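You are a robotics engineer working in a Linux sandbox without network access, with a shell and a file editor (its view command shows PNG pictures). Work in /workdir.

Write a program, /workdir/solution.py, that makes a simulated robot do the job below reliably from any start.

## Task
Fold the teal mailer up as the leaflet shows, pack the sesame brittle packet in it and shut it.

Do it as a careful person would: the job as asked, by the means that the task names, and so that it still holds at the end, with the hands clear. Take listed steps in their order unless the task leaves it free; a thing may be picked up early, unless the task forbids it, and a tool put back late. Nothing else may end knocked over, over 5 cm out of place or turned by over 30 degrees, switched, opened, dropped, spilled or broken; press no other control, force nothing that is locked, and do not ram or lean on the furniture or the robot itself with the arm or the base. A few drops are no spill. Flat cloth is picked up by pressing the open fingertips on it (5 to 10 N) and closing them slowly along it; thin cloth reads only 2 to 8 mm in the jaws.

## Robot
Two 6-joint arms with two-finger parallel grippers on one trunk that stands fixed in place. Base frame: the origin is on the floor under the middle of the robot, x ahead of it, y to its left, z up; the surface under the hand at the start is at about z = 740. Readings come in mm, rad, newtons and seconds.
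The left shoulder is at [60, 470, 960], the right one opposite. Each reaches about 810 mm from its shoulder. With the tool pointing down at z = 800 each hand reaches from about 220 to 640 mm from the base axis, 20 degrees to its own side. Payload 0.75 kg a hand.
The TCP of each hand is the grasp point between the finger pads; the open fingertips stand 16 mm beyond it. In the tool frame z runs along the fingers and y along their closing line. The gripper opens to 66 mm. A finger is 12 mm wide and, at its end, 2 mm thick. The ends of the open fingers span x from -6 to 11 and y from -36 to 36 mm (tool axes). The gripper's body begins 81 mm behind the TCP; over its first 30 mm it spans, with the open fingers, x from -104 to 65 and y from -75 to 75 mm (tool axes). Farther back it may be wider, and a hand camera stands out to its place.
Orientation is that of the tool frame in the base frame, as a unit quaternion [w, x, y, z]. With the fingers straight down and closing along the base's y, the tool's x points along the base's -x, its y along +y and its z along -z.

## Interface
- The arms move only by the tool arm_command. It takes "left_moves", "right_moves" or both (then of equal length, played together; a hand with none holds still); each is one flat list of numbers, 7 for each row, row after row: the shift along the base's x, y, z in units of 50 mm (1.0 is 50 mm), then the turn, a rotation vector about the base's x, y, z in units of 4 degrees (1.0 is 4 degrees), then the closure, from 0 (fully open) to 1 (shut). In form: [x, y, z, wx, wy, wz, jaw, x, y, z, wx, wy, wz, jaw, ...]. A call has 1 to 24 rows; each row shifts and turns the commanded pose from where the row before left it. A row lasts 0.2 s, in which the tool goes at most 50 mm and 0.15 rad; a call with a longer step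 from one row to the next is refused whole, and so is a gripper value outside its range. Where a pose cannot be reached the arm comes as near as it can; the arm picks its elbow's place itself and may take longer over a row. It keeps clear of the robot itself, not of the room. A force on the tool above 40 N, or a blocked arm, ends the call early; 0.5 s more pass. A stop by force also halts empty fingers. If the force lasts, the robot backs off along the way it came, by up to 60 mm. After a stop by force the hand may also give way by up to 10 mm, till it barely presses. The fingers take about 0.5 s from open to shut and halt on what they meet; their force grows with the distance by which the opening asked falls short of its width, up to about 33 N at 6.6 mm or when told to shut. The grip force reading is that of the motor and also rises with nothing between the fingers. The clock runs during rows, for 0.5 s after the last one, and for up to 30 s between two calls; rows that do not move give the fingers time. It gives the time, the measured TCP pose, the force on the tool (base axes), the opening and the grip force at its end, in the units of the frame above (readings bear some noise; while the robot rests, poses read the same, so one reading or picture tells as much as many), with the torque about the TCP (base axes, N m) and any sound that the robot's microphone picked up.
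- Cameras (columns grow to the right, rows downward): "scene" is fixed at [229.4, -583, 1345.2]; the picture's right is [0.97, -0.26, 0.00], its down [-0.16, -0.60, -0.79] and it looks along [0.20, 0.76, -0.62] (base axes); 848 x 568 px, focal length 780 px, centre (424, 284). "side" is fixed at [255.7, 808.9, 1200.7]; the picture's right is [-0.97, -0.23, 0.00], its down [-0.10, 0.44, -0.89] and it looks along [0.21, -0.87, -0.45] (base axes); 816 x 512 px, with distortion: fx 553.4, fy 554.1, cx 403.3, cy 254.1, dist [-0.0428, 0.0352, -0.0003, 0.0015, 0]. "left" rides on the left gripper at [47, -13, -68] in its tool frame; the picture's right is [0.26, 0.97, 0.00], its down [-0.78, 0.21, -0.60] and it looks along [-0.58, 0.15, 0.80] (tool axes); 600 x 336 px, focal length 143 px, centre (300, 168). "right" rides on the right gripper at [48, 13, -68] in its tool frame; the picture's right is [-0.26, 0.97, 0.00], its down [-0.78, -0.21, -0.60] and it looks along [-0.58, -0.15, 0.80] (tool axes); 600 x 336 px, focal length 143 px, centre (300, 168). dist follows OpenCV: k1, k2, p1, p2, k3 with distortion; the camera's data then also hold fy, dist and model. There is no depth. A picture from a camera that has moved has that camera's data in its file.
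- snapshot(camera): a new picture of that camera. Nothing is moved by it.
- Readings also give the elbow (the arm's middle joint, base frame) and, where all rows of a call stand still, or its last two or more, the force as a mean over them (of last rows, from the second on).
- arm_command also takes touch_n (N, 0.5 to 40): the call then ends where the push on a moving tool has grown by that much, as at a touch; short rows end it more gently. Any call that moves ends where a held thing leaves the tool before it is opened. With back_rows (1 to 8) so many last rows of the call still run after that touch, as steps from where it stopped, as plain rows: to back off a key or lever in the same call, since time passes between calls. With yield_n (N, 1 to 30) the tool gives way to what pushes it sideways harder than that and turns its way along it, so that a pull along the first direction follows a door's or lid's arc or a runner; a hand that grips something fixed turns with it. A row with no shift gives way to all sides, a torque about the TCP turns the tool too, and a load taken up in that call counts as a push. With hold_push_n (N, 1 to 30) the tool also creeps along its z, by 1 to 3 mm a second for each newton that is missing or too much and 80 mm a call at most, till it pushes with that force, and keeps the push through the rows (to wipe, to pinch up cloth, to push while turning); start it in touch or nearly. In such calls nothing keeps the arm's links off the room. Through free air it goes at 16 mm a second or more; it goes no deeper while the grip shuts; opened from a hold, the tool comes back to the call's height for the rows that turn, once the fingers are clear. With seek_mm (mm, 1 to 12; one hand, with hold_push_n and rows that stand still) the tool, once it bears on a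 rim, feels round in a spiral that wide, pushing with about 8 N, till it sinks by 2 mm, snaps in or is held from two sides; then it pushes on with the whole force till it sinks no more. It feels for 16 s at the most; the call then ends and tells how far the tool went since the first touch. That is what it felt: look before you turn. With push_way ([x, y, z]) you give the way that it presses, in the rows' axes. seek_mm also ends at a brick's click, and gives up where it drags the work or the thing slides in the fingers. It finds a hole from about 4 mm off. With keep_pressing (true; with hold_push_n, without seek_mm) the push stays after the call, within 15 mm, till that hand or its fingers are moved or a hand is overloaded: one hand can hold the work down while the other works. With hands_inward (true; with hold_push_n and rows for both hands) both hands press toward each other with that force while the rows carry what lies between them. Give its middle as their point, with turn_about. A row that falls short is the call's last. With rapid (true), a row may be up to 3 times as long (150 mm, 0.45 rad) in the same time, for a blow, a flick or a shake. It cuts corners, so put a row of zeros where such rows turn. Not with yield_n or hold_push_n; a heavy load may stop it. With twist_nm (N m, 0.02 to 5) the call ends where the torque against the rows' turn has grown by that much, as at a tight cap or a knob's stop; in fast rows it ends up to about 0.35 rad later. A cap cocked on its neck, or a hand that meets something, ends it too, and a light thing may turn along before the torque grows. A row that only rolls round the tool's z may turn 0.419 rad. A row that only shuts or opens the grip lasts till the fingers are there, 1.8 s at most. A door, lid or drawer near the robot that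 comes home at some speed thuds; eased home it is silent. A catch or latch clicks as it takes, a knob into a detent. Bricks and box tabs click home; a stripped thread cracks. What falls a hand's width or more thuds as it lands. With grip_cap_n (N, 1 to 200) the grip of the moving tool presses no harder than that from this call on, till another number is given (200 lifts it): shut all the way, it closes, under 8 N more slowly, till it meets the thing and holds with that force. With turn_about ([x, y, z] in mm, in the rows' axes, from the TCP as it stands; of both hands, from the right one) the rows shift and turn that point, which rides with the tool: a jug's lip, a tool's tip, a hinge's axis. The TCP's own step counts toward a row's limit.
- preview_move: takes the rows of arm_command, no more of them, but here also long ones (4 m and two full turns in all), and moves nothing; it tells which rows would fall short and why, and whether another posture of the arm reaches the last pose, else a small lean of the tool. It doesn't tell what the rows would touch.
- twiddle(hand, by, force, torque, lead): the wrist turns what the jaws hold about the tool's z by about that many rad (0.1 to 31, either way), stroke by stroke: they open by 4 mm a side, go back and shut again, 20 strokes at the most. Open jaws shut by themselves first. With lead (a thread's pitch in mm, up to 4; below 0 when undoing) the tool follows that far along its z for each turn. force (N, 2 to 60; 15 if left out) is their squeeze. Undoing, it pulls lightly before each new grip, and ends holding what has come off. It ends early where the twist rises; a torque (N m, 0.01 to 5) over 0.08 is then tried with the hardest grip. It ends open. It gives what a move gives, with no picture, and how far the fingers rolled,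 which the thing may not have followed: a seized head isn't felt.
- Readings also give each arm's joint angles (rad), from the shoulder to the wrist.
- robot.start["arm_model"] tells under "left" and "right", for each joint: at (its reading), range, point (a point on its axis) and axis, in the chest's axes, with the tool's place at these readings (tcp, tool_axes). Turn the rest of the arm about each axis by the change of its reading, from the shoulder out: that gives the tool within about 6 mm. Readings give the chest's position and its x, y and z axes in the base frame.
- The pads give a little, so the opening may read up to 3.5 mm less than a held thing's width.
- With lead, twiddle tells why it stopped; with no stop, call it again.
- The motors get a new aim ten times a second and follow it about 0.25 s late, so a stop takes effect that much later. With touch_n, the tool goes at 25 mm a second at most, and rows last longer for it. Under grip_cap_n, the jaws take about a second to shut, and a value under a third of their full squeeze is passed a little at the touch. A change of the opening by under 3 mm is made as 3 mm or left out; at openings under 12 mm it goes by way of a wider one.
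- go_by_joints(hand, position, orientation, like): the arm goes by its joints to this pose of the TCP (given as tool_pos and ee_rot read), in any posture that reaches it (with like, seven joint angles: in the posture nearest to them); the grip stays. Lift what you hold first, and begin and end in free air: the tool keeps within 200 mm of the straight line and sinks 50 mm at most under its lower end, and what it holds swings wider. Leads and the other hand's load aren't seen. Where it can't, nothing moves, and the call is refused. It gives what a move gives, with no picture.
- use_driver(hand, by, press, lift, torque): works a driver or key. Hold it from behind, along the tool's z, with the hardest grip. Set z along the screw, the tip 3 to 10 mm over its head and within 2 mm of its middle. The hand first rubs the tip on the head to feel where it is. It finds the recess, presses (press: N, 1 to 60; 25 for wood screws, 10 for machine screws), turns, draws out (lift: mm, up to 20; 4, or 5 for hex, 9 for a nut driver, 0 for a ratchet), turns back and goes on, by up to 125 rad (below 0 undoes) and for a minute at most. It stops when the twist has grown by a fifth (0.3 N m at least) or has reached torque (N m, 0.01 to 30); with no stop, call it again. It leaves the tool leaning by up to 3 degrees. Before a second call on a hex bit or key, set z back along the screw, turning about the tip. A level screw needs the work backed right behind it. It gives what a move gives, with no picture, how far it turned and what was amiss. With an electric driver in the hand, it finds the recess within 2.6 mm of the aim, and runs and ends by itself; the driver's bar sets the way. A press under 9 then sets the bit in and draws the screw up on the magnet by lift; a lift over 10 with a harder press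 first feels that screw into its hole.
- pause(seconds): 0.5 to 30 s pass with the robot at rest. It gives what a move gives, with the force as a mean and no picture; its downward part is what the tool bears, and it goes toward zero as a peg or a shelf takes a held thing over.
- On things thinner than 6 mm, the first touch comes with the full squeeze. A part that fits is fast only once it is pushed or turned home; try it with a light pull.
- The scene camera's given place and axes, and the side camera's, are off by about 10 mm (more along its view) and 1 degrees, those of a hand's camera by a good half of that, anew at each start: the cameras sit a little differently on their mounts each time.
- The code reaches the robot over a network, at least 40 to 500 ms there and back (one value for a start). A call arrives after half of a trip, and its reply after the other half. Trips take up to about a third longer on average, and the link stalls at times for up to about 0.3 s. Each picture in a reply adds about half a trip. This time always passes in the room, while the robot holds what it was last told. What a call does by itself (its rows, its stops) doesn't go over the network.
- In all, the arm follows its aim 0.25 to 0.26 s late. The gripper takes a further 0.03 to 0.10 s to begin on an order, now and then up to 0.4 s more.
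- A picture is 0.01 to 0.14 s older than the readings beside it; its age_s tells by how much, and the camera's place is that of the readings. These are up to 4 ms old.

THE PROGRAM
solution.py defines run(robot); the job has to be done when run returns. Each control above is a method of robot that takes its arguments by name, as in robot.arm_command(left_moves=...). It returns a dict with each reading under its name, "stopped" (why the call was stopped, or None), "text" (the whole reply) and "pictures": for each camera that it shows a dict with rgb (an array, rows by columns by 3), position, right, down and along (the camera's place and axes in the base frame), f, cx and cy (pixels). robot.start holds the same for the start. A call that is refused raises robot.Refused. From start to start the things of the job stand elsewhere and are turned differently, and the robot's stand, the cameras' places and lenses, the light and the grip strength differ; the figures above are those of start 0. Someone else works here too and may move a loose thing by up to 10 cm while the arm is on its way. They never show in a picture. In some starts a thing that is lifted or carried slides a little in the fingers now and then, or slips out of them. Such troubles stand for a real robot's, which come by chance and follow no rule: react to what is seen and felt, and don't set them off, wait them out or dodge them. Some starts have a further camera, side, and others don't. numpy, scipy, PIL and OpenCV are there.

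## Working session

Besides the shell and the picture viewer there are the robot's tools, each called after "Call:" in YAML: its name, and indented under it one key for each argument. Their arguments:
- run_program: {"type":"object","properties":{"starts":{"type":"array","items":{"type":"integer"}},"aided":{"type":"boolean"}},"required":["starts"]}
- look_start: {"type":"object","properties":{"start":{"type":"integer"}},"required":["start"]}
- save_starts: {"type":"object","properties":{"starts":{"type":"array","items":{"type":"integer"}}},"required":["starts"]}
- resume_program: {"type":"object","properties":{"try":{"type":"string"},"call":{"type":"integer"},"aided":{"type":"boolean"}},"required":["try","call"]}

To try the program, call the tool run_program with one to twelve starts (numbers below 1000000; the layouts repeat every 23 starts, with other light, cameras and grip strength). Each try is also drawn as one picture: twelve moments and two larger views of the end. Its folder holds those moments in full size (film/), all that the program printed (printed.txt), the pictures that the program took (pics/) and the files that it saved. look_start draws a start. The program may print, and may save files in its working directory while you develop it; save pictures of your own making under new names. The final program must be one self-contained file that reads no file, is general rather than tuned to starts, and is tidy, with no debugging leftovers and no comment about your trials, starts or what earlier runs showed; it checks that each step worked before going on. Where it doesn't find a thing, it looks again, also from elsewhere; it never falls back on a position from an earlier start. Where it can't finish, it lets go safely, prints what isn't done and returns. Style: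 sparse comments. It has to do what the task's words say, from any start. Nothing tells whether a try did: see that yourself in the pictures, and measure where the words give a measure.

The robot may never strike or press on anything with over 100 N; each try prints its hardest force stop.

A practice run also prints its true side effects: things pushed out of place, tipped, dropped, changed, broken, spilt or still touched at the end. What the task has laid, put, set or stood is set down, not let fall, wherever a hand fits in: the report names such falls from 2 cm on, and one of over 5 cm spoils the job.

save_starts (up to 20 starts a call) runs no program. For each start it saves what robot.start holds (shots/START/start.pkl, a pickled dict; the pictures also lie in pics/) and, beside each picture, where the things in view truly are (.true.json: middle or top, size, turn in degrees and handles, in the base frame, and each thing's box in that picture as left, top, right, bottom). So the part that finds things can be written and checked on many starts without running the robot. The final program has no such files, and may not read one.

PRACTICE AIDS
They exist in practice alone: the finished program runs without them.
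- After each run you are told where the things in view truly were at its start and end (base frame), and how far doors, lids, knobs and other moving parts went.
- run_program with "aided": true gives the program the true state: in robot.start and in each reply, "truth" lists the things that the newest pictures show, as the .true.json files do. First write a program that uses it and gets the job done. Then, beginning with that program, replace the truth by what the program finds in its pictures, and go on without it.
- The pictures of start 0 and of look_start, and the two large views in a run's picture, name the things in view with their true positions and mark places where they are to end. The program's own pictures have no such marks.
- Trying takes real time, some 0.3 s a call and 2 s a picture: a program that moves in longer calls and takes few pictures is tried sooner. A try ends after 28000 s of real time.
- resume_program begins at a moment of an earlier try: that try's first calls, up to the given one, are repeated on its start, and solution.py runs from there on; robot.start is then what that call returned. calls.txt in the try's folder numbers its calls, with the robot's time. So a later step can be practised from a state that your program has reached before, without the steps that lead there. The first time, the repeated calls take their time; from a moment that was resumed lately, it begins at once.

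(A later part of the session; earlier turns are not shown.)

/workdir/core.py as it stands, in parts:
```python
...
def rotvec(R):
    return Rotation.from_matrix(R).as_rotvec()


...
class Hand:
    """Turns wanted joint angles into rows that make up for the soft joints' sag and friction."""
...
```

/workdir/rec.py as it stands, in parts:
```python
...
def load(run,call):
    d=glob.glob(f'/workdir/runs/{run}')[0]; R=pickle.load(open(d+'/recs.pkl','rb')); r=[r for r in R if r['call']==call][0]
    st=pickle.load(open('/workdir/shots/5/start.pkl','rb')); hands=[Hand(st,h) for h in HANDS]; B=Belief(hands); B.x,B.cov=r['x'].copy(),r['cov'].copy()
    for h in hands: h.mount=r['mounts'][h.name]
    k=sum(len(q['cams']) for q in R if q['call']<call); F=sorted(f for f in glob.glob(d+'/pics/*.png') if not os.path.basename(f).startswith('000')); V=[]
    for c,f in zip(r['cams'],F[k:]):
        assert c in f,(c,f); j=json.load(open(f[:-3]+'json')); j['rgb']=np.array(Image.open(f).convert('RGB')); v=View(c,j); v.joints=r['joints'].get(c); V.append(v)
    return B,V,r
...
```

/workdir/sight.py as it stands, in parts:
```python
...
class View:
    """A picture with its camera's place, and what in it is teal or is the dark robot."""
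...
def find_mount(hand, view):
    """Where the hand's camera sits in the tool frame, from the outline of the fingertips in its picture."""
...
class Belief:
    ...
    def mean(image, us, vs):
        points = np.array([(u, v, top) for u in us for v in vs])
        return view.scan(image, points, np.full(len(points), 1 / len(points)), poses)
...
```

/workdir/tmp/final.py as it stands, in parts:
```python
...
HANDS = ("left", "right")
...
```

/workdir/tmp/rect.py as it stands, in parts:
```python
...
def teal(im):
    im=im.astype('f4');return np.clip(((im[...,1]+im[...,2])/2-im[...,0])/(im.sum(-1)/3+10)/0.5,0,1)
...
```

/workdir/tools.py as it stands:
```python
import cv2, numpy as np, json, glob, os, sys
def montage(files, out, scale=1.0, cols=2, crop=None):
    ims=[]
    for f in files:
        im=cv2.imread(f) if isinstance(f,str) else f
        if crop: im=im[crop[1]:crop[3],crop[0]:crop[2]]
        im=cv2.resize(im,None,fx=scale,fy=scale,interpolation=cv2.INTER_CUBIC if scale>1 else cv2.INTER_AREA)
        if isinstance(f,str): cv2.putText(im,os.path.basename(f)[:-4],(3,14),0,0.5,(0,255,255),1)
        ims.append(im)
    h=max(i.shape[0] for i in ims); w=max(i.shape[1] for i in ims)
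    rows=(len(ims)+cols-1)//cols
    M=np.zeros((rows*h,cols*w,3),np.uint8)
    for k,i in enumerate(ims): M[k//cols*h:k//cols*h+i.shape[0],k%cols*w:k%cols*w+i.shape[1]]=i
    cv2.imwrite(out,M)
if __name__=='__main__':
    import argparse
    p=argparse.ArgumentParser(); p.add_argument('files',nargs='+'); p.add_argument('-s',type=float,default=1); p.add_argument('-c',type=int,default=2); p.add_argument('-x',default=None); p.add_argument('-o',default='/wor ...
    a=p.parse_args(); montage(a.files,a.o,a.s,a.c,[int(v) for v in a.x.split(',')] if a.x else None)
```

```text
truly, at the end (base frame, mm): teal mailer middle [374.0, -6.0, 741.0], turned -15.0 degrees; teal mailer inside top [375.0, -2.0, 743.0], turned -15.0 degrees; carbon cartridge middle [395.0, -215.0, 776.0], turned 90.0 degrees; filter lever middle [286.0, -210.0, 749.0], turned -120.0 degrees; rubber seal middle [325.0, -300.0, 746.0], turned 90.0 degrees; pleated sleeve middle [505.0, -250.0, 782.0], turned 90.0 degrees; teal mailer front wall middle [359.0, -58.0, 768.0], turned to 89.4 degrees (shut 90.0, open 0.0); teal mailer tuck flap middle [360.0, -55.0, 767.0], turned to 88.0 degrees (shut 90.0, open 0.0); teal mailer lid middle [374.0, -5.0, 792.0], turned to 91.5 degrees (shut 90.0, open 0.0); teal mailer right wall top middle [453.0, -28.0, 795.0], turned to 82.0 degrees (shut 90.0, open 0.0); teal mailer left front ear middle [286.0, -13.0, 767.0], turned to 89.5 degrees (shut 90.0, open 0.0); teal mailer left wall top middle [294.0, 16.0, 795.0], turned to 82.0 degrees (shut 90.0, open 0.0); teal mailer back wall middle [388.0, 46.0, 768.0], turned to 91.0 degrees (shut 90.0, open 0.0); teal mailer right inner wall middle [450.0, -27.0, 769.0], turned to 97.1 degrees (shut 90.0, open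 0.0); teal mailer right outer wall middle [457.0, -29.0, 768.0], turned to 89.5 degrees (shut 90.0, open 0.0); teal mailer left lid wing middle [303.0, 14.0, 773.0], turned to 92.2 degrees (shut 90.0, open 0.0)
truly, parts that move: teal mailer left front ear turns from 90 (shut) to 0 (open) degrees: -0 at the start, -8.9 to 153 on the way, 89.5 at the end; teal mailer left inner wall turns from 90 (shut) to 0 (open) degrees: 0 at the start, 0 to 109.6 on the way, 97.2 at the end; teal mailer left wall top turns from 90 (shut) to 0 (open) degrees: 0 at the start, -0.1 to 99.3 on the way, 82 at the end; teal mailer left outer wall turns from 90 (shut) to 0 (open) degrees: -0 at the start, -0 to 90.5 on the way, 89.5 at the end; teal mailer right back ear turns from 90 (shut) to 0 (open) degrees: 0 at the start, -72.5 to 148.5 on the way, 89.5 at the end; teal mailer right lid wing turns from 90 (shut) to 0 (open) degrees: 0 at the start, 0 to 158.1 on the way, 91.9 at the end; teal mailer right inner wall turns from 90 (shut) to 0 (open) degrees: 0 at the start, 0 to 110.1 on the way, 97.1 at the end; teal mailer left back ear turns from 90 (shut) to 0 (open) degrees: 0 at the start, -72.5 to 156.6 on the way, 89.5 at the end

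start 23006: the program ran to its end; ended at 829 s after 498 calls; force stops 0; side effects: none; picture: runs/067_start23006/film.png
truly, at the start (base frame, mm): teal mailer middle [319.0, 191.0, 741.0], turned -83.0 degrees; sesame brittle packet middle [436.0, -4.0, 753.0], turned -103.0 degrees; teal mailer inside top [323.0, 192.0, 743.0], turned -83.0 degrees; teal mailer right inner wall middle [341.0, 21.0, 741.0], turned to 0.0 degrees (shut 90.0, open 0.0); teal mailer right wall top middle [337.0, 50.0, 741.0], turned to 0.0 degrees (shut 90.0, open 0.0); teal mailer right front ear middle [254.0, 76.0, 741.0], turned to -0.0 degrees (shut 90.0, open 0.0); teal mailer right outer wall middle [333.0, 80.0, 741.0], turned to -0.0 degrees (shut 90.0, open 0.0); teal mailer left inner wall middle [297.0, 362.0, 741.0], turned to 0.0 degrees (shut 90.0, open 0.0); teal mailer left wall top middle [301.0, 332.0, 741.0], turned to 0.0 degrees (shut 90.0, open 0.0); teal mailer left back ear middle [384.0, 306.0, 741.0], turned to 0.0 degrees (shut 90.0, open 0.0); teal mailer left outer wall middle [304.0, 303.0, 741.0], turned to -0.0 degrees (shut 90.0, open 0.0); teal mailer left lid wing middle [466.0, 305.0, 741.0], turned to 0.0 degrees (shut 90.0, open 0.0); teal mailer right back ear middle [411.0, 96.0, 741.0], turned to 0.0 degrees (shut 90.0, open 0.0); teal mailer left front ear middle [227.0, 286.0, 741.0], turned to -0.0 degrees (shut 90.0, open 0.0); holder bar middle [385.0, 521.0, 750.0], turned -180.0 degrees; teal mailer front wall middle [239.0, 181.0, 741.0], turned to 0.0 degrees (shut 90.0, open 0.0)
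truly, at the end (base frame, mm): teal mailer middle [366.0, -6.0, 741.0], turned -14.0 degrees; teal mailer inside top [367.0, -2.0, 743.0], turned -14.0 degrees; carbon cartridge middle [395.0, -215.0, 776.0], turned 90.0 degrees; filter lever middle [286.0, -210.0, 749.0], turned -120.0 degrees; rubber seal middle [325.0, -300.0, 746.0], turned 90.0 degrees; pleated sleeve middle [505.0, -250.0, 782.0], turned 90.0 degrees; teal mailer front wall middle [352.0, -58.0, 768.0], turned to 89.4 degrees (shut 90.0, open 0.0); teal mailer tuck flap middle [353.0, -55.0, 767.0], turned to 88.0 degrees (shut 90.0, open 0.0); teal mailer lid middle [366.0, -5.0, 792.0], turned to 91.5 degrees (shut 90.0, open 0.0); teal mailer right wall top middle [446.0, -26.0, 795.0], turned to 84.0 degrees (shut 90.0, open 0.0); teal mailer left wall top middle [286.0, 15.0, 795.0], turned to 81.4 degrees (shut 90.0, open 0.0); teal mailer back wall middle [379.0, 46.0, 768.0], turned to 91.0 degrees (shut 90.0, open 0.0); teal mailer right inner wall middle [442.0, -25.0, 769.0], turned to 95.2 degrees (shut 90.0, open 0.0); teal mailer right outer wall middle [449.0, -27.0, 768.0], turned to 89.5 degrees (shut 90.0, open 0.0); teal mailer left lid wing middle [294.0, 13.0, 773.0], turned to 90.9 degrees (shut 90.0, open 0.0); teal mailer left inner wall middle [290.0, 14.0, 770.0], turned to 97.7 degrees (shut 90.0, open 0.0)
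truly, parts that move: teal mailer right inner wall turns from 90 (shut) to 0 (open) degrees: 0 at the start, -0.2 to 109.8 on the way, 95.2 at the end; teal mailer right wall top turns from 90 (shut) to 0 (open) degrees: 0 at the start, -0.5 to 99.3 on the way, 84 at the end; teal mailer right front ear turns from 90 (shut) to 0 (open) degrees: -0 at the start, -10.9 to 155.6 on the way, 89.5 at the end; teal mailer right outer wall turns from 90 (shut) to 0 (open) degrees: -0 at the start, -0.2 to 90.5 on the way, 89.5 at the end; teal mailer left inner wall turns from 90 (shut) to 0 (open) degrees: 0 at the start, -0.1 to 109 on the way, 97.7 at the end; teal mailer left wall top turns from 90 (shut) to 0 (open) degrees: 0 at the start, -0.1 to 99.3 on the way, 81.4 at the end; teal mailer left back ear turns from 90 (shut) to 0 (open) degrees: 0 at the start, -71.3 to 153.2 on the way, 89.5 at the end; teal mailer left outer wall turns from 90 (shut) to 0 (open) degrees: -0 at the start, -0 to 90.5 on the way, 89.5 at the end

start 23008: the program ran to its end; ended at 413 s after 331 calls; force stops 0; side effects: none; picture: runs/067_start23008/film.png
truly, at the start (base frame, mm): teal mailer middle [406.0, 178.0, 741.0], turned -14.0 degrees; sesame brittle packet middle [336.0, -45.0, 753.0], turned 126.0 degrees; teal mailer inside top [407.0, 182.0, 743.0], turned -14.0 degrees; teal mailer left front ear middle [284.0, 127.0, 741.0], turned to -0.0 degrees (shut 90.0, open 0.0); teal mailer front wall middle [386.0, 100.0, 741.0], turned to 0.0 degrees (shut 90.0, open 0.0); teal mailer left outer wall middle [297.0, 205.0, 741.0], turned to -0.0 degrees (shut 90.0, open 0.0); teal mailer lid middle [445.0, 333.0, 741.0], turned to -0.0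 degrees (shut 90.0, open 0.0); teal mailer right front ear middle [489.0, 75.0, 741.0], turned to -0.0 degrees (shut 90.0, open 0.0); teal mailer tuck flap middle [463.0, 406.0, 741.0], turned to -0.0 degrees (shut 90.0, open 0.0); teal mailer left wall top middle [268.0, 213.0, 741.0], turned to 0.0 degrees (shut 90.0, open 0.0); teal mailer left lid wing middle [354.0, 357.0, 741.0], turned to 0.0 degrees (shut 90.0, open 0.0); teal mailer left inner wall middle [239.0, 220.0, 741.0], turned to 0.0 degrees (shut 90.0, open 0.0); teal mailer back wall middle [426.0, 256.0, 741.0], turned to -0.0 degrees (shut 90.0, open 0.0); teal mailer right lid wing middle [536.0, 311.0, 741.0], turned to 0.0 degrees (shut 90.0, open 0.0); holder bar middle [385.0, 471.0, 750.0], turned -180.0 degrees; filter lever middle [286.0, -260.0, 749.0], turned -120.0 degrees
truly, at the end (base frame, mm): teal mailer middle [307.0, 139.0, 744.0], turned -2.0 degrees; sesame brittle packet middle [558.0, -147.0, 753.0], turned 44.0 degrees; teal mailer inside top [308.0, 143.0, 746.0], turned -2.0 degrees; teal mailer tuck flap middle [312.0, 120.0, 891.0], turned to 1.2 degrees (shut 90.0, open 0.0); teal mailer lid middle [312.0, 170.0, 835.0], turned to 55.8 degrees (shut 90.0, open 0.0); teal mailer right lid wing middle [405.0, 166.0, 833.0], turned to 0.3 degrees (shut 90.0, open 0.0); teal mailer left lid wing middle [218.0, 173.0, 839.0], turned to 0.0 degrees (shut 90.0, open 0.0); carbon cartridge middle [395.0, -265.0, 776.0], turned 90.0 degrees; teal mailer back wall middle [310.0, 199.0, 770.0], turned to 76.0 degrees (shut 90.0, open 0.0); teal mailer right back ear middle [416.0, 195.0, 765.0], turned to -1.1 degrees (shut 90.0, open 0.0); filter lever middle [286.0, -260.0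, 749.0], turned -120.0 degrees; teal mailer left back ear middle [205.0, 203.0, 772.0], turned to -1.1 degrees (shut 90.0, open 0.0); rubber seal middle [325.0, -350.0, 746.0], turned 90.0 degrees; pleated sleeve middle [505.0, -300.0, 782.0], turned 90.0 degrees; teal mailer front wall middle [306.0, 79.0, 770.0], turned to 77.1 degrees (shut 90.0, open 0.0); teal mailer right outer wall middle [420.0, 135.0, 742.0], turned to 1.8 degrees (shut 90.0, open 0.0)
truly, parts that move: teal mailer left front ear turns from 90 (shut) to 0 (open) degrees: -0 at the start, -8.6 to 0.8 on the way, -0.9 at the end; teal mailer front wall turns from 90 (shut) to 0 (open) degrees: 0 at the start, 0 to 138.8 on the way, 77.1 at the end; teal mailer left outer wall turns from 90 (shut) to 0 (open) degrees: -0 at the start, -10.4 to 3 on the way, -10.4 at the end; teal mailer lid turns from 90 (shut) to 0 (open) degrees: -0 at the start, -0 to 93.1 on the way, 55.8 at the end; teal mailer right front ear turns from 90 (shut) to 0 (open) degrees: -0 at the start, -8.6 to 0.2 on the way, -1.2 at the end; teal mailer tuck flap turns from 90 (shut) to 0 (open) degrees: -0 at the start, -0 to 8.1 on the way, 1.2 at the end; teal mailer left wall top turns from 90 (shut) to 0 (open) degrees: 0 at the start, 0 to 0 on the way, 0 at the end; teal mailer left lid wing turns from 90 (shut) to 0 (open) degrees: 0 at the start, 0 to 0.2 on the way, 0 at the end
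Not done: the back wall up; the right front ear in; the right back ear in; the left front ear in; the left back ear in; the left side wall locked; the right side wall locked; the left wing folded; the right wing folded; the tuck flap folded; the packet inside; the lid shut

start 92013: the program ran to its end; ended at 811 s after 493 calls; force stops 0; side effects: none; picture: runs/067_start92013/film.png
truly, at the start (base frame, mm): teal mailer middle [361.0, 9.0, 741.0], turned -118.0 degrees; sesame brittle packet middle [348.0, -232.0, 753.0], turned -161.0 degrees; teal mailer inside top [364.0, 8.0, 743.0], turned -118.0 degrees; teal mailer left front ear middle [340.0, 140.0, 741.0], turned to -0.0 degrees (shut 90.0, open 0.0); teal mailer left outer wall middle [413.0, 109.0, 741.0], turned to -0.0 degrees (shut 90.0, open 0.0); teal mailer front wall middle [290.0, 47.0, 741.0], turned to 0.0 degrees (shut 90.0, open 0.0); teal mailer left wall top middle [427.0, 135.0, 741.0], turned to 0.0 degrees (shut 90.0, open 0.0); teal mailer left inner wall middle [441.0, 161.0, 741.0], turned to 0.0 degrees (shut 90.0, open 0.0); teal mailer left back ear middle [480.0, 66.0, 741.0], turned to 0.0 degrees (shut 90.0, open 0.0); teal mailer back wall middle [432.0, -28.0, 741.0], turned to -0.0 degrees (shut 90.0, open 0.0); teal mailer right front ear middle [241.0, -47.0, 741.0], turned to -0.0 degrees (shut 90.0, open 0.0); teal mailer right back ear middle [381.0, -121.0, 741.0], turned to 0.0 degrees (shut 90.0, open 0.0); teal mailer right inner wall middle [280.0, -142.0, 741.0], turned to 0.0 degrees (shut 90.0, open 0.0); teal mailer right outer wall middle [308.0, -90.0, 741.0], turned to -0.0 degrees (shut 90.0, open 0.0); teal mailer right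 lid wing middle [459.0, -148.0, 741.0], turned to 0.0 degrees (shut 90.0, open 0.0); teal mailer right wall top middle [294.0, -116.0, 741.0], turned to 0.0 degrees (shut 90.0, open 0.0)
truly, at the end (base frame, mm): teal mailer inside top [375.0, -28.0, 743.0], turned -14.0 degrees; holder bar middle [385.0, 321.0, 750.0], turned -180.0 degrees; teal mailer front wall middle [361.0, -85.0, 768.0], turned to 89.4 degrees (shut 90.0, open 0.0); teal mailer tuck flap middle [362.0, -82.0, 767.0], turned to 88.0 degrees (shut 90.0, open 0.0); holder bar middle [385.0, 373.0, 750.0], turned -180.0 degrees; teal mailer lid middle [375.0, -31.0, 792.0], turned to 91.5 degrees (shut 90.0, open 0.0); carbon cartridge middle [395.0, -415.0, 776.0], turned 90.0 degrees; teal mailer right wall top middle [455.0, -52.0, 795.0], turned to 82.0 degrees (shut 90.0, open 0.0); teal mailer left wall top middle [294.0, -12.0, 795.0], turned to 81.8 degrees (shut 90.0, open 0.0); filter lever middle [286.0, -410.0, 749.0], turned -120.0 degrees; teal mailer right inner wall middle [451.0, -51.0, 769.0], turned to 97.1 degrees (shut 90.0, open 0.0); teal mailer left lid wing middle [303.0, -14.0, 773.0], turned to 91.6 degrees (shut 90.0, open 0.0); teal mailer right outer wall middle [458.0, -53.0, 768.0], turned to 89.5 degrees (shut 90.0, open 0.0); teal mailer left inner wall middle [298.0, -13.0, 769.0], turned to 97.4 degrees (shut 90.0, open 0.0); teal mailer left outer wall middle [291.0, -11.0, 768.0], turned to 89.5 degrees (shut 90.0, open 0.0); teal mailer back wall middle [387.0, 20.0, 768.0], turned to 91.0 degrees (shut 90.0, open 0.0)
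truly, parts that move: teal mailer left front ear turns from 90 (shut) to 0 (open) degrees: -0 at the start, -9.1 to 149.9 on the way, 89.5 at the end; teal mailer left outer wall turns from 90 (shut) to 0 (open) degrees: -0 at the start, -0.9 to 90.5 on the way, 89.5 at the end; teal mailer front wall turns from 90 (shut) to 0 (open) degrees: 0 at the start, 0 to 139.1 on the way, 89.4 at the end; teal mailer left wall top turns from 90 (shut) to 0 (open) degrees: 0 at the start, -0.2 to 99.1 on the way, 81.8 at the end; teal mailer left inner wall turns from 90 (shut) to 0 (open) degrees: 0 at the start, 0 to 109.6 on the way, 97.4 at the end; teal mailer left back ear turns from 90 (shut) to 0 (open) degrees: 0 at the start, -75 to 153.8 on the way, 89.5 at the end; teal mailer back wall turns from 90 (shut) to 0 (open) degrees: -0 at the start, -0.4 to 161.3 on the way, 91 at the end; teal mailer right front ear turns from 90 (shut) to 0 (open) degrees: -0 at the start, -9.1 to 154.3 on the way, 89.5 at the end

start 92019: the program ran to its end; ended at 761 s after 480 calls; force stops 0; side effects: none; picture: runs/067_start92019/film.png
truly, at the start (base frame, mm): teal mailer middle [420.0, -13.0, 741.0], turned 4.0 degrees; sesame brittle packet middle [466.0, -183.0, 753.0], turned -156.0 degrees; teal mailer inside top [420.0, -9.0, 743.0], turned 4.0 degrees; teal mailer left lid wing middle [315.0, 141.0, 741.0], turned to 0.0 degrees (shut 90.0, open 0.0); teal mailer left back ear middle [309.0, 59.0, 741.0], turned to 0.0 degrees (shut 90.0, open 0.0); teal mailer lid middle [409.0, 146.0, 741.0], turned to -0.0 degrees (shut 90.0, open 0.0); teal mailer back wall middle [414.0, 68.0, 741.0], turned to -0.0 degrees (shut 90.0, open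 0.0); teal mailer tuck flap middle [404.0, 221.0, 741.0], turned to -0.0 degrees (shut 90.0, open 0.0); carbon cartridge middle [395.0, -365.0, 776.0], turned 90.0 degrees; teal mailer left front ear middle [320.0, -99.0, 741.0], turned to -0.0 degrees (shut 90.0, open 0.0); teal mailer left outer wall middle [308.0, -21.0, 741.0], turned to -0.0 degrees (shut 90.0, open 0.0); teal mailer front wall middle [426.0, -93.0, 741.0], turned to 0.0 degrees (shut 90.0, open 0.0); teal mailer left wall top middle [278.0, -23.0, 741.0], turned to 0.0 degrees (shut 90.0, open 0.0); teal mailer left inner wall middle [249.0, -25.0, 741.0], turned to 0.0 degrees (shut 90.0, open 0.0); teal mailer right lid wing middle [502.0, 154.0, 741.0], turned to 0.0 degrees (shut 90.0, open 0.0); teal mailer right back ear middle [520.0, 74.0, 741.0], turned to 0.0 degrees (shut 90.0, open 0.0)
truly, at the end (base frame, mm): teal mailer middle [373.0, -16.0, 741.0], turned -15.0 degrees; teal mailer inside top [374.0, -12.0, 743.0], turned -15.0 degrees; carbon cartridge middle [395.0, -365.0, 776.0], turned 90.0 degrees; holder bar middle [385.0, 371.0, 750.0], turned -180.0 degrees; teal mailer front wall middle [359.0, -69.0, 768.0], turned to 89.4 degrees (shut 90.0, open 0.0); filter lever middle [286.0, -360.0, 749.0], turned -120.0 degrees; holder bar middle [385.0, 423.0, 750.0], turned -180.0 degrees; teal mailer lid middle [373.0, -16.0, 792.0], turned to 91.5 degrees (shut 90.0, open 0.0); teal mailer right wall top middle [453.0, -38.0, 795.0], turned to 82.6 degrees (shut 90.0, open 0.0); teal mailer left wall top middle [293.0, 5.0, 795.0], turned to 82.0 degrees (shut 90.0, open 0.0); teal mailer right inner wall middle [449.0, -37.0, 769.0], turned to 96.6 degrees (shut 90.0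, open 0.0); teal mailer right outer wall middle [456.0, -39.0, 768.0], turned to 89.5 degrees (shut 90.0, open 0.0); teal mailer left lid wing middle [301.0, 4.0, 773.0], turned to 91.5 degrees (shut 90.0, open 0.0); pleated sleeve middle [505.0, -400.0, 782.0], turned 90.0 degrees; teal mailer left inner wall middle [297.0, 4.0, 769.0], turned to 97.2 degrees (shut 90.0, open 0.0); teal mailer left outer wall middle [290.0, 6.0, 768.0], turned to 89.5 degrees (shut 90.0, open 0.0)
truly, parts that move: teal mailer left lid wing turns from 90 (shut) to 0 (open) degrees: 0 at the start, 0 to 158.5 on the way, 91.5 at the end; teal mailer left back ear turns from 90 (shut) to 0 (open) degrees: 0 at the start, -74.3 to 153.9 on the way, 89.5 at the end; teal mailer lid turns from 90 (shut) to 0 (open) degrees: -0 at the start, -76.7 to 91.5 on the way, 91.5 at the end; teal mailer back wall turns from 90 (shut) to 0 (open) degrees: -0 at the start, -0.6 to 161.1 on the way, 91 at the end; teal mailer tuck flap turns from 90 (shut) to 0 (open) degrees: -0 at the start, -4.6 to 124.6 on the way, 88 at the end; teal mailer left front ear turns from 90 (shut) to 0 (open) degrees: -0 at the start, -10.9 to 160.3 on the way, 89.5 at the end; teal mailer left outer wall turns from 90 (shut) to 0 (open) degrees: -0 at the start, -0 to 90.5 on the way, 89.5 at the end; teal mailer front wall turns from 90 (shut) to 0 (open) degrees: 0 at the start, 0 to 139.9 on the way, 89.4 at the end

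start 460020: the program ran to its end; ended at 860 s after 520 calls; force stops 0; side effects: none; picture: runs/067_start460020/film.png
truly, at the start (base frame, mm): teal mailer middle [485.0, 98.0, 741.0], turned 48.0 degrees; sesame brittle packet middle [520.0, -143.0, 753.0], turned -151.0 degrees; teal mailer inside top [482.0, 101.0, 743.0], turned 48.0 degrees; teal mailer left inner wall middle [370.0, -29.0, 741.0], turned to 0.0 degrees (shut 90.0, open 0.0); teal mailer left wall top middle [389.0, -7.0, 741.0], turned to 0.0 degrees (shut 90.0, open 0.0); teal mailer left lid wing middle [303.0, 137.0, 741.0], turned to 0.0 degrees (shut 90.0, open 0.0); teal mailer left back ear middle [355.0, 73.0, 741.0], turned to 0.0 degrees (shut 90.0, open 0.0); teal mailer left outer wall middle [409.0, 15.0, 741.0], turned to -0.0 degrees (shut 90.0, open 0.0); teal mailer lid middle [367.0, 205.0, 741.0], turned to -0.0 degrees (shut 90.0, open 0.0); teal mailer left front ear middle [472.0, -33.0, 741.0], turned to -0.0 degrees (shut 90.0, open 0.0); teal mailer tuck flap middle [311.0, 256.0, 741.0], turned to -0.0 degrees (shut 90.0, open 0.0); teal mailer back wall middle [425.0, 152.0, 741.0], turned to -0.0 degrees (shut 90.0, open 0.0); teal mailer right lid wing middle [429.0, 275.0, 741.0], turned to 0.0 degrees (shut 90.0, open 0.0); filter lever middle [436.0, -310.0, 749.0], turned -120.0 degrees; teal mailer right back ear middle [498.0, 230.0, 741.0], turned to 0.0 degrees (shut 90.0, open 0.0); teal mailer front wall middle [544.0, 44.0, 741.0], turned to 0.0 degrees (shut 90.0, open 0.0)
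truly, at the end (base frame, mm): teal mailer inside top [395.0, -21.0, 743.0], turned -12.0 degrees; teal mailer front wall middle [382.0, -78.0, 768.0], turned to 89.4 degrees (shut 90.0, open 0.0); teal mailer tuck flap middle [383.0, -75.0, 767.0], turned to 88.0 degrees (shut 90.0, open 0.0); filter lever middle [436.0, -310.0, 749.0], turned -120.0 degrees; teal mailer lid middle [394.0, -24.0, 792.0], turned to 91.5 degrees (shut 90.0, open 0.0); teal mailer left wall top middle [313.0, -7.0, 795.0], turned to 82.1 degrees (shut 90.0, open 0.0); teal mailer right wall top middle [475.0, -43.0, 795.0], turned to 82.6 degrees (shut 90.0, open 0.0); teal mailer left lid wing middle [322.0, -9.0, 773.0], turned to 92.9 degrees (shut 90.0, open 0.0); teal mailer left inner wall middle [317.0, -8.0, 769.0], turned to 97.1 degrees (shut 90.0, open 0.0); carbon cartridge middle [545.0, -315.0, 776.0], turned 90.0 degrees; teal mailer left outer wall middle [310.0, -6.0, 768.0], turned to 89.5 degrees (shut 90.0, open 0.0); teal mailer right lid wing middle [466.0, -40.0, 773.0], turned to 91.4 degrees (shut 90.0, open 0.0); teal mailer right inner wall middle [471.0, -42.0, 769.0], turned to 96.6 degrees (shut 90.0, open 0.0); teal mailer right outer wall middle [478.0, -43.0, 768.0], turned to 89.5 degrees (shut 90.0, open 0.0); rubber seal middle [475.0, -400.0, 746.0], turned 90.0 degrees; teal mailer back wall middle [405.0, 27.0, 768.0], turned to 91.0 degrees (shut 90.0, open 0.0)
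truly, parts that move: teal mailer left inner wall turns from 90 (shut) to 0 (open) degrees: 0 at the start, 0 to 109.4 on the way, 97.1 at the end; teal mailer left wall top turns from 90 (shut) to 0 (open) degrees: 0 at the start, -0.1 to 99.4 on the way, 82.1 at the end; teal mailer left lid wing turns from 90 (shut) to 0 (open) degrees: 0 at the start, 0 to 160.6 on the way, 92.9 at the end; teal mailer left back ear turns from 90 (shut) to 0 (open) degrees: 0 at the start, -69.4 to 153.9 on the way, 89.5 at the end; teal mailer left outer wall turns from 90 (shut) to 0 (open) degrees: -0 at the start, -0 to 90.5 on the way, 89.5 at the end; teal mailer lid turns from 90 (shut) to 0 (open) degrees: -0 at the start, -77.1 to 91.5 on the way, 91.5 at the end; teal mailer left front ear turns from 90 (shut) to 0 (open) degrees: -0 at the start, -10.2 to 155.2 on the way, 89.5 at the end; teal mailer tuck flap turns from 90 (shut) to 0 (open) degrees: -0 at the start, -4.4 to 121.2 on the way, 88 at the end

start 460009: the program ran to its end; ended at 956 s after 517 calls; force stops 0; side effects: none; picture: runs/067_start460009/film.png
truly, at the start (base frame, mm): teal mailer middle [422.0, 189.0, 741.0], turned -93.0 degrees; sesame brittle packet middle [542.0, 5.0, 753.0], turned 164.0 degrees; teal mailer inside top [426.0, 189.0, 743.0], turned -93.0 degrees; holder bar middle [435.0, 471.0, 750.0], turned -180.0 degrees; teal mailer left inner wall middle [432.0, 360.0, 742.0], turned to -0.0 degrees (shut 90.0, open 0.0); cartridge stopper middle [375.0, -635.0, 771.0], turned 90.0 degrees; teal mailer left wall top middle [431.0, 331.0, 742.0], turned to -0.0 degrees (shut 90.0, open 0.0); teal mailer left outer wall middle [429.0, 301.0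, 742.0], turned to -0.0 degrees (shut 90.0, open 0.0); holder bar middle [435.0, 523.0, 750.0], turned -180.0 degrees; teal mailer left front ear middle [349.0, 299.0, 742.0], turned to -0.0 degrees (shut 90.0, open 0.0); spout stand middle [375.0, -675.0, 753.0], turned -90.0 degrees; teal mailer left back ear middle [508.0, 290.0, 741.0], turned to 0.0 degrees (shut 90.0, open 0.0); water filter base middle [504.0, -490.0, 769.0], turned -90.0 degrees; teal mailer left lid wing middle [588.0, 273.0, 741.0], turned to 0.0 degrees (shut 90.0, open 0.0); teal mailer front wall middle [342.0, 193.0, 742.0], turned to 0.0 degrees (shut 90.0, open 0.0); teal mailer back wall middle [503.0, 184.0, 741.0], turned to -0.0 degrees (shut 90.0, open 0.0)
truly, at the end (base frame, mm): teal mailer inside top [371.0, -37.0, 743.0], turned -13.0 degrees; filter lever middle [336.0, -260.0, 749.0], turned -120.0 degrees; carbon cartridge middle [445.0, -265.0, 776.0], turned 90.0 degrees; teal mailer front wall middle [357.0, -94.0, 768.0], turned to 89.4 degrees (shut 90.0, open 0.0); teal mailer lid middle [370.0, -40.0, 792.0], turned to 91.5 degrees (shut 90.0, open 0.0); rubber seal middle [375.0, -350.0, 746.0], turned 90.0 degrees; teal mailer right wall top middle [450.0, -60.0, 795.0], turned to 82.5 degrees (shut 90.0, open 0.0); teal mailer left wall top middle [289.0, -22.0, 795.0], turned to 82.1 degrees (shut 90.0, open 0.0); teal mailer left lid wing middle [298.0, -23.0, 773.0], turned to 92.1 degrees (shut 90.0, open 0.0); teal mailer right inner wall middle [447.0, -59.0, 769.0], turned to 96.6 degrees (shut 90.0, open 0.0); teal mailer left inner wall middle [293.0, -23.0, 769.0], turned to 97.1 degrees (shut 90.0, open 0.0); teal mailer left outer wall middle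 [286.0, -21.0, 768.0], turned to 89.5 degrees (shut 90.0, open 0.0); pleated sleeve middle [555.0, -300.0, 782.0], turned 90.0 degrees; holder bar middle [435.0, 471.0, 750.0], turned -180.0 degrees; teal mailer back wall middle [382.0, 11.0, 768.0], turned to 91.0 degrees (shut 90.0, open 0.0); holder bar middle [435.0, 523.0, 750.0], turned -180.0 degrees
truly, parts that move: teal mailer left inner wall turns from 90 (shut) to 0 (open) degrees: -0 at the start, -0.1 to 109 on the way, 97.1 at the end; teal mailer left wall top turns from 90 (shut) to 0 (open) degrees: -0 at the start, -0 to 99.3 on the way, 82.1 at the end; teal mailer left outer wall turns from 90 (shut) to 0 (open) degrees: -0 at the start, -0 to 90.5 on the way, 89.5 at the end; teal mailer left front ear turns from 90 (shut) to 0 (open) degrees: -0 at the start, -7.4 to 156.1 on the way, 89.5 at the end; teal mailer left back ear turns from 90 (shut) to 0 (open) degrees: 0 at the start, -74.7 to 149.5 on the way, 89.5 at the end; teal mailer left lid wing turns from 90 (shut) to 0 (open) degrees: 0 at the start, 0 to 160.2 on the way, 92.1 at the end; teal mailer front wall turns from 90 (shut) to 0 (open) degrees: 0 at the start, 0 to 138.3 on the way, 89.4 at the end; teal mailer back wall turns from 90 (shut) to 0 (open) degrees: -0 at the start, -0.7 to 161.2 on the way, 91 at the end
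```

View /workdir/runs/067_start23008/film.png

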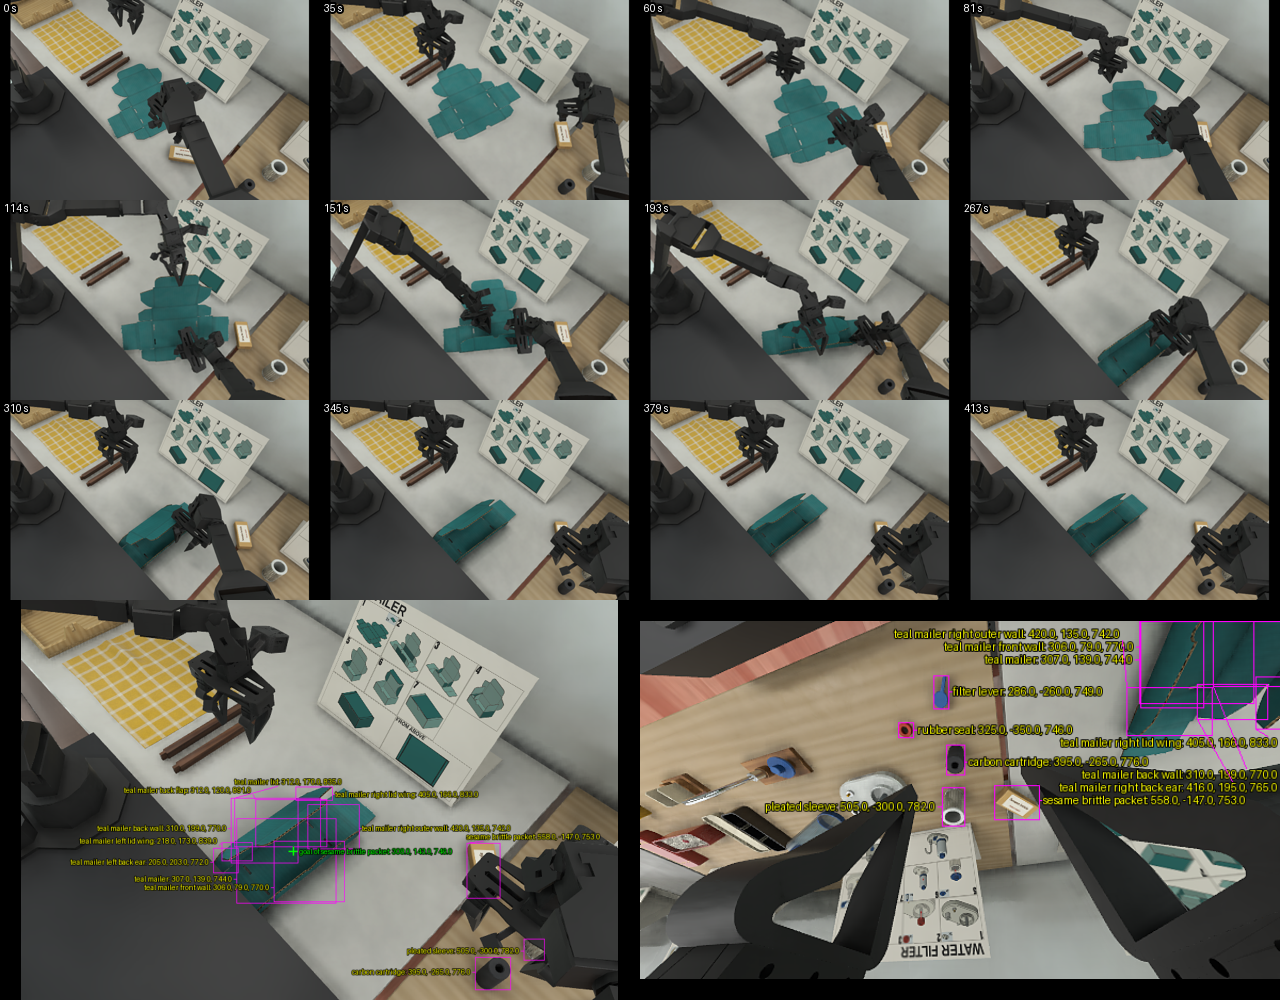

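```bash
cd /workdir; ls runs/067_start23008/pics | grep -c png; ls runs/067_start23008/pics | grep png | sed 's/.png//' | sed -n 1,110p | awk -F_ '{printf "%s%s ", $1, substr($2,1,2)}'; cp solution.py tmp/final_v1.py
```

```text
164
000le 000ri 000sc 000si 004sc 005ri 006le 007si 009sc 010ri 011le 012si 015ri 017ri 029ri 030sc 031ri 032le 033si 035le 036sc 037ri 038le 039si 041le 042sc 043ri 044le 045si 049ri 051ri 059sc 060ri 061le 062si 064le 065sc 066ri 067le 068si 070le 071sc 072ri 073le 074si 077ri 080ri 088sc 089ri 090le 091si 093ri 095ri 100le 101sc 102ri 103le 104si 106le 107sc 108ri 109le 110si 129sc 130ri 131le 132si 134le 135sc 136ri 137le 138si 140le 141sc 142ri 143le 144si 148ri 151ri 162sc 163ri 164le 165si 167ri 169ri 174le 175sc 176ri 177le 178si 180le 181sc 182ri 183le 184si 197ri 199ri 207ri 209ri 218sc 219ri 220le 221si 224ri 226ri 227sc 228ri 229le 230si 240sc 
```

```bash
cd /workdir && python3 tools.py runs/067_start23008/pics/{000,035,041,100,106,174}_left.png -s 0.75 -c 3 -o tmp/a.png && echo ok
```

```text
ok
```

Call:
save_starts:
  starts: [23008]

```text
shots/23008: start.pkl, pics/000_scene.true.json, pics/000_right.true.json, pics/000_left.true.json, pics/000_side.true.json
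```

View /workdir/tmp/a.png

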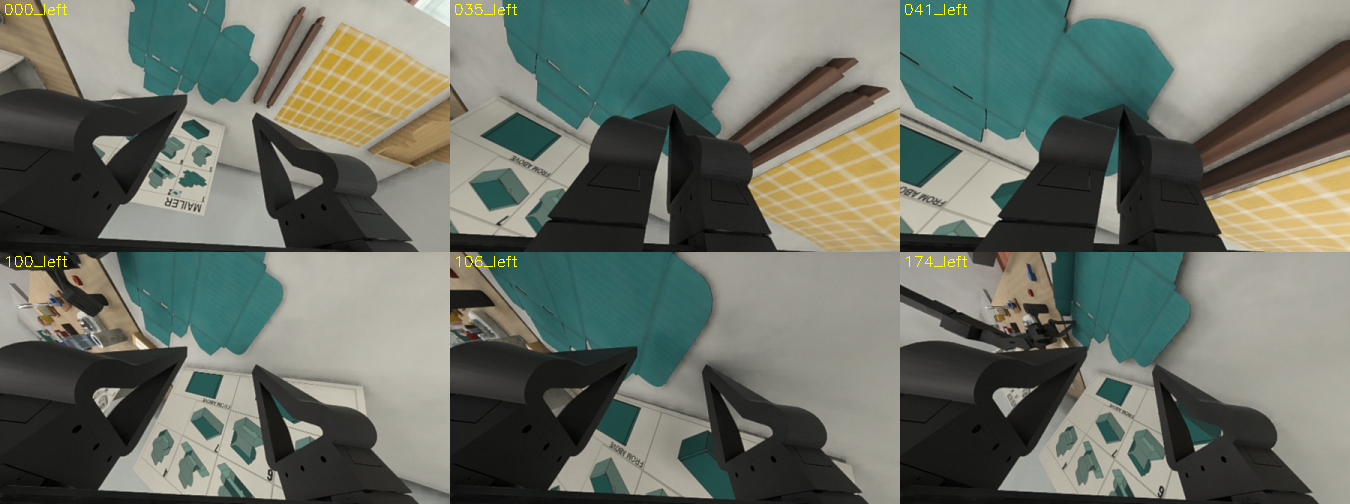

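```bash
cd /workdir && cat > mt.py <<'E'
import pickle,sys,glob; from sight import *
np.set_printoptions(precision=1,suppress=True,linewidth=200)
for s in sys.argv[1:]:
    st=pickle.load(open(f'shots/{s}/start.pkl','rb'))
    for n in HANDS:
        h=Hand(st,n); v=View(n,st['pictures'][n]); e0,a0=(v.eye-h.p)@h.R,h.R.T@v.axes; e,a=find_mount(h,v); print(s,n,e0,e-e0,np.degrees(rotvec(a@a0.T)),round(v.focal[0]),'teal',round(float(v.teal.mean()),3),'purity',np.round(100*np.percentile(v.purity[v.purity>0.15],[25,50,75])) if (v.purity>0.15).any() else '')
E
python3 mt.py 23008 8 5
```

```text
23008 left [ 47.3 -12.6 -67.7] [ 3.2  2.9 -8.7] [ 0.3 -0.  -0.6] 143 teal 0.095 purity [44. 46. 47.]
23008 right [ 47.5  12.6 -66.5] [ 0.3 -3.6  0.7] [ 0.2  0.1 -0.2] 143 teal 0.11 purity [43. 46. 47.]
8 left [ 47.4 -12.4 -67.9] [ 7.4 -3.4 -7. ] [ 0.2 -0.  -0.1] 143 teal 0.086 purity [43. 45. 47.]
8 right [ 47.3  12.6 -66.5] [ 1.5 -3.8  2.8] [-0.2 -0.3  0.1] 143 teal 0.114 purity [43. 46. 47.]
5 left [ 47.2 -12.6 -67.9] [-4.9  5.5  1.3] [-0.3 -0.3  0.1] 143 teal 0.117 purity [44. 46. 48.]
5 right [ 47.5  12.7 -66.6] [1.6 0.9 0.5] [ 0.1 -0.   0.3] 143 teal 0.159 purity [44. 46. 48.]
```

```bash
cd /workdir && ls && wc -l core.py sight.py steps.py job.py dev.py solution.py && cmp solution.py tmp/final_v1.py; ls runs | tail -20
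```

```text
__pycache__
build.py
core.py
data.py
dd
dev.py
dp.py
dry.py
ed.py
hull.py
job.py
kin.py
lg
lint.py
mt.py
ortho.py
pics
pk.py
pk2.py
pk3.py
pk4.py
pv.py
rec.py
runs
scan.py
shots
show.py
sight.py
sm
sol
solution.py
start0
steps.py
tmp
tools.py
vis.py
xlib.py
   281 core.py
   380 sight.py
   610 steps.py
   381 job.py
    69 dev.py
  1599 solution.py
  3320 total
066_start240
066_start241
066_start242
066_start244
066_start246
066_start247
066_start248
066_start252
067_start23006
067_start23008
067_start2315
067_start2321
067_start4600
067_start460009
067_start460020
067_start4601
067_start7387
067_start7388
067_start92013
067_start92019
```

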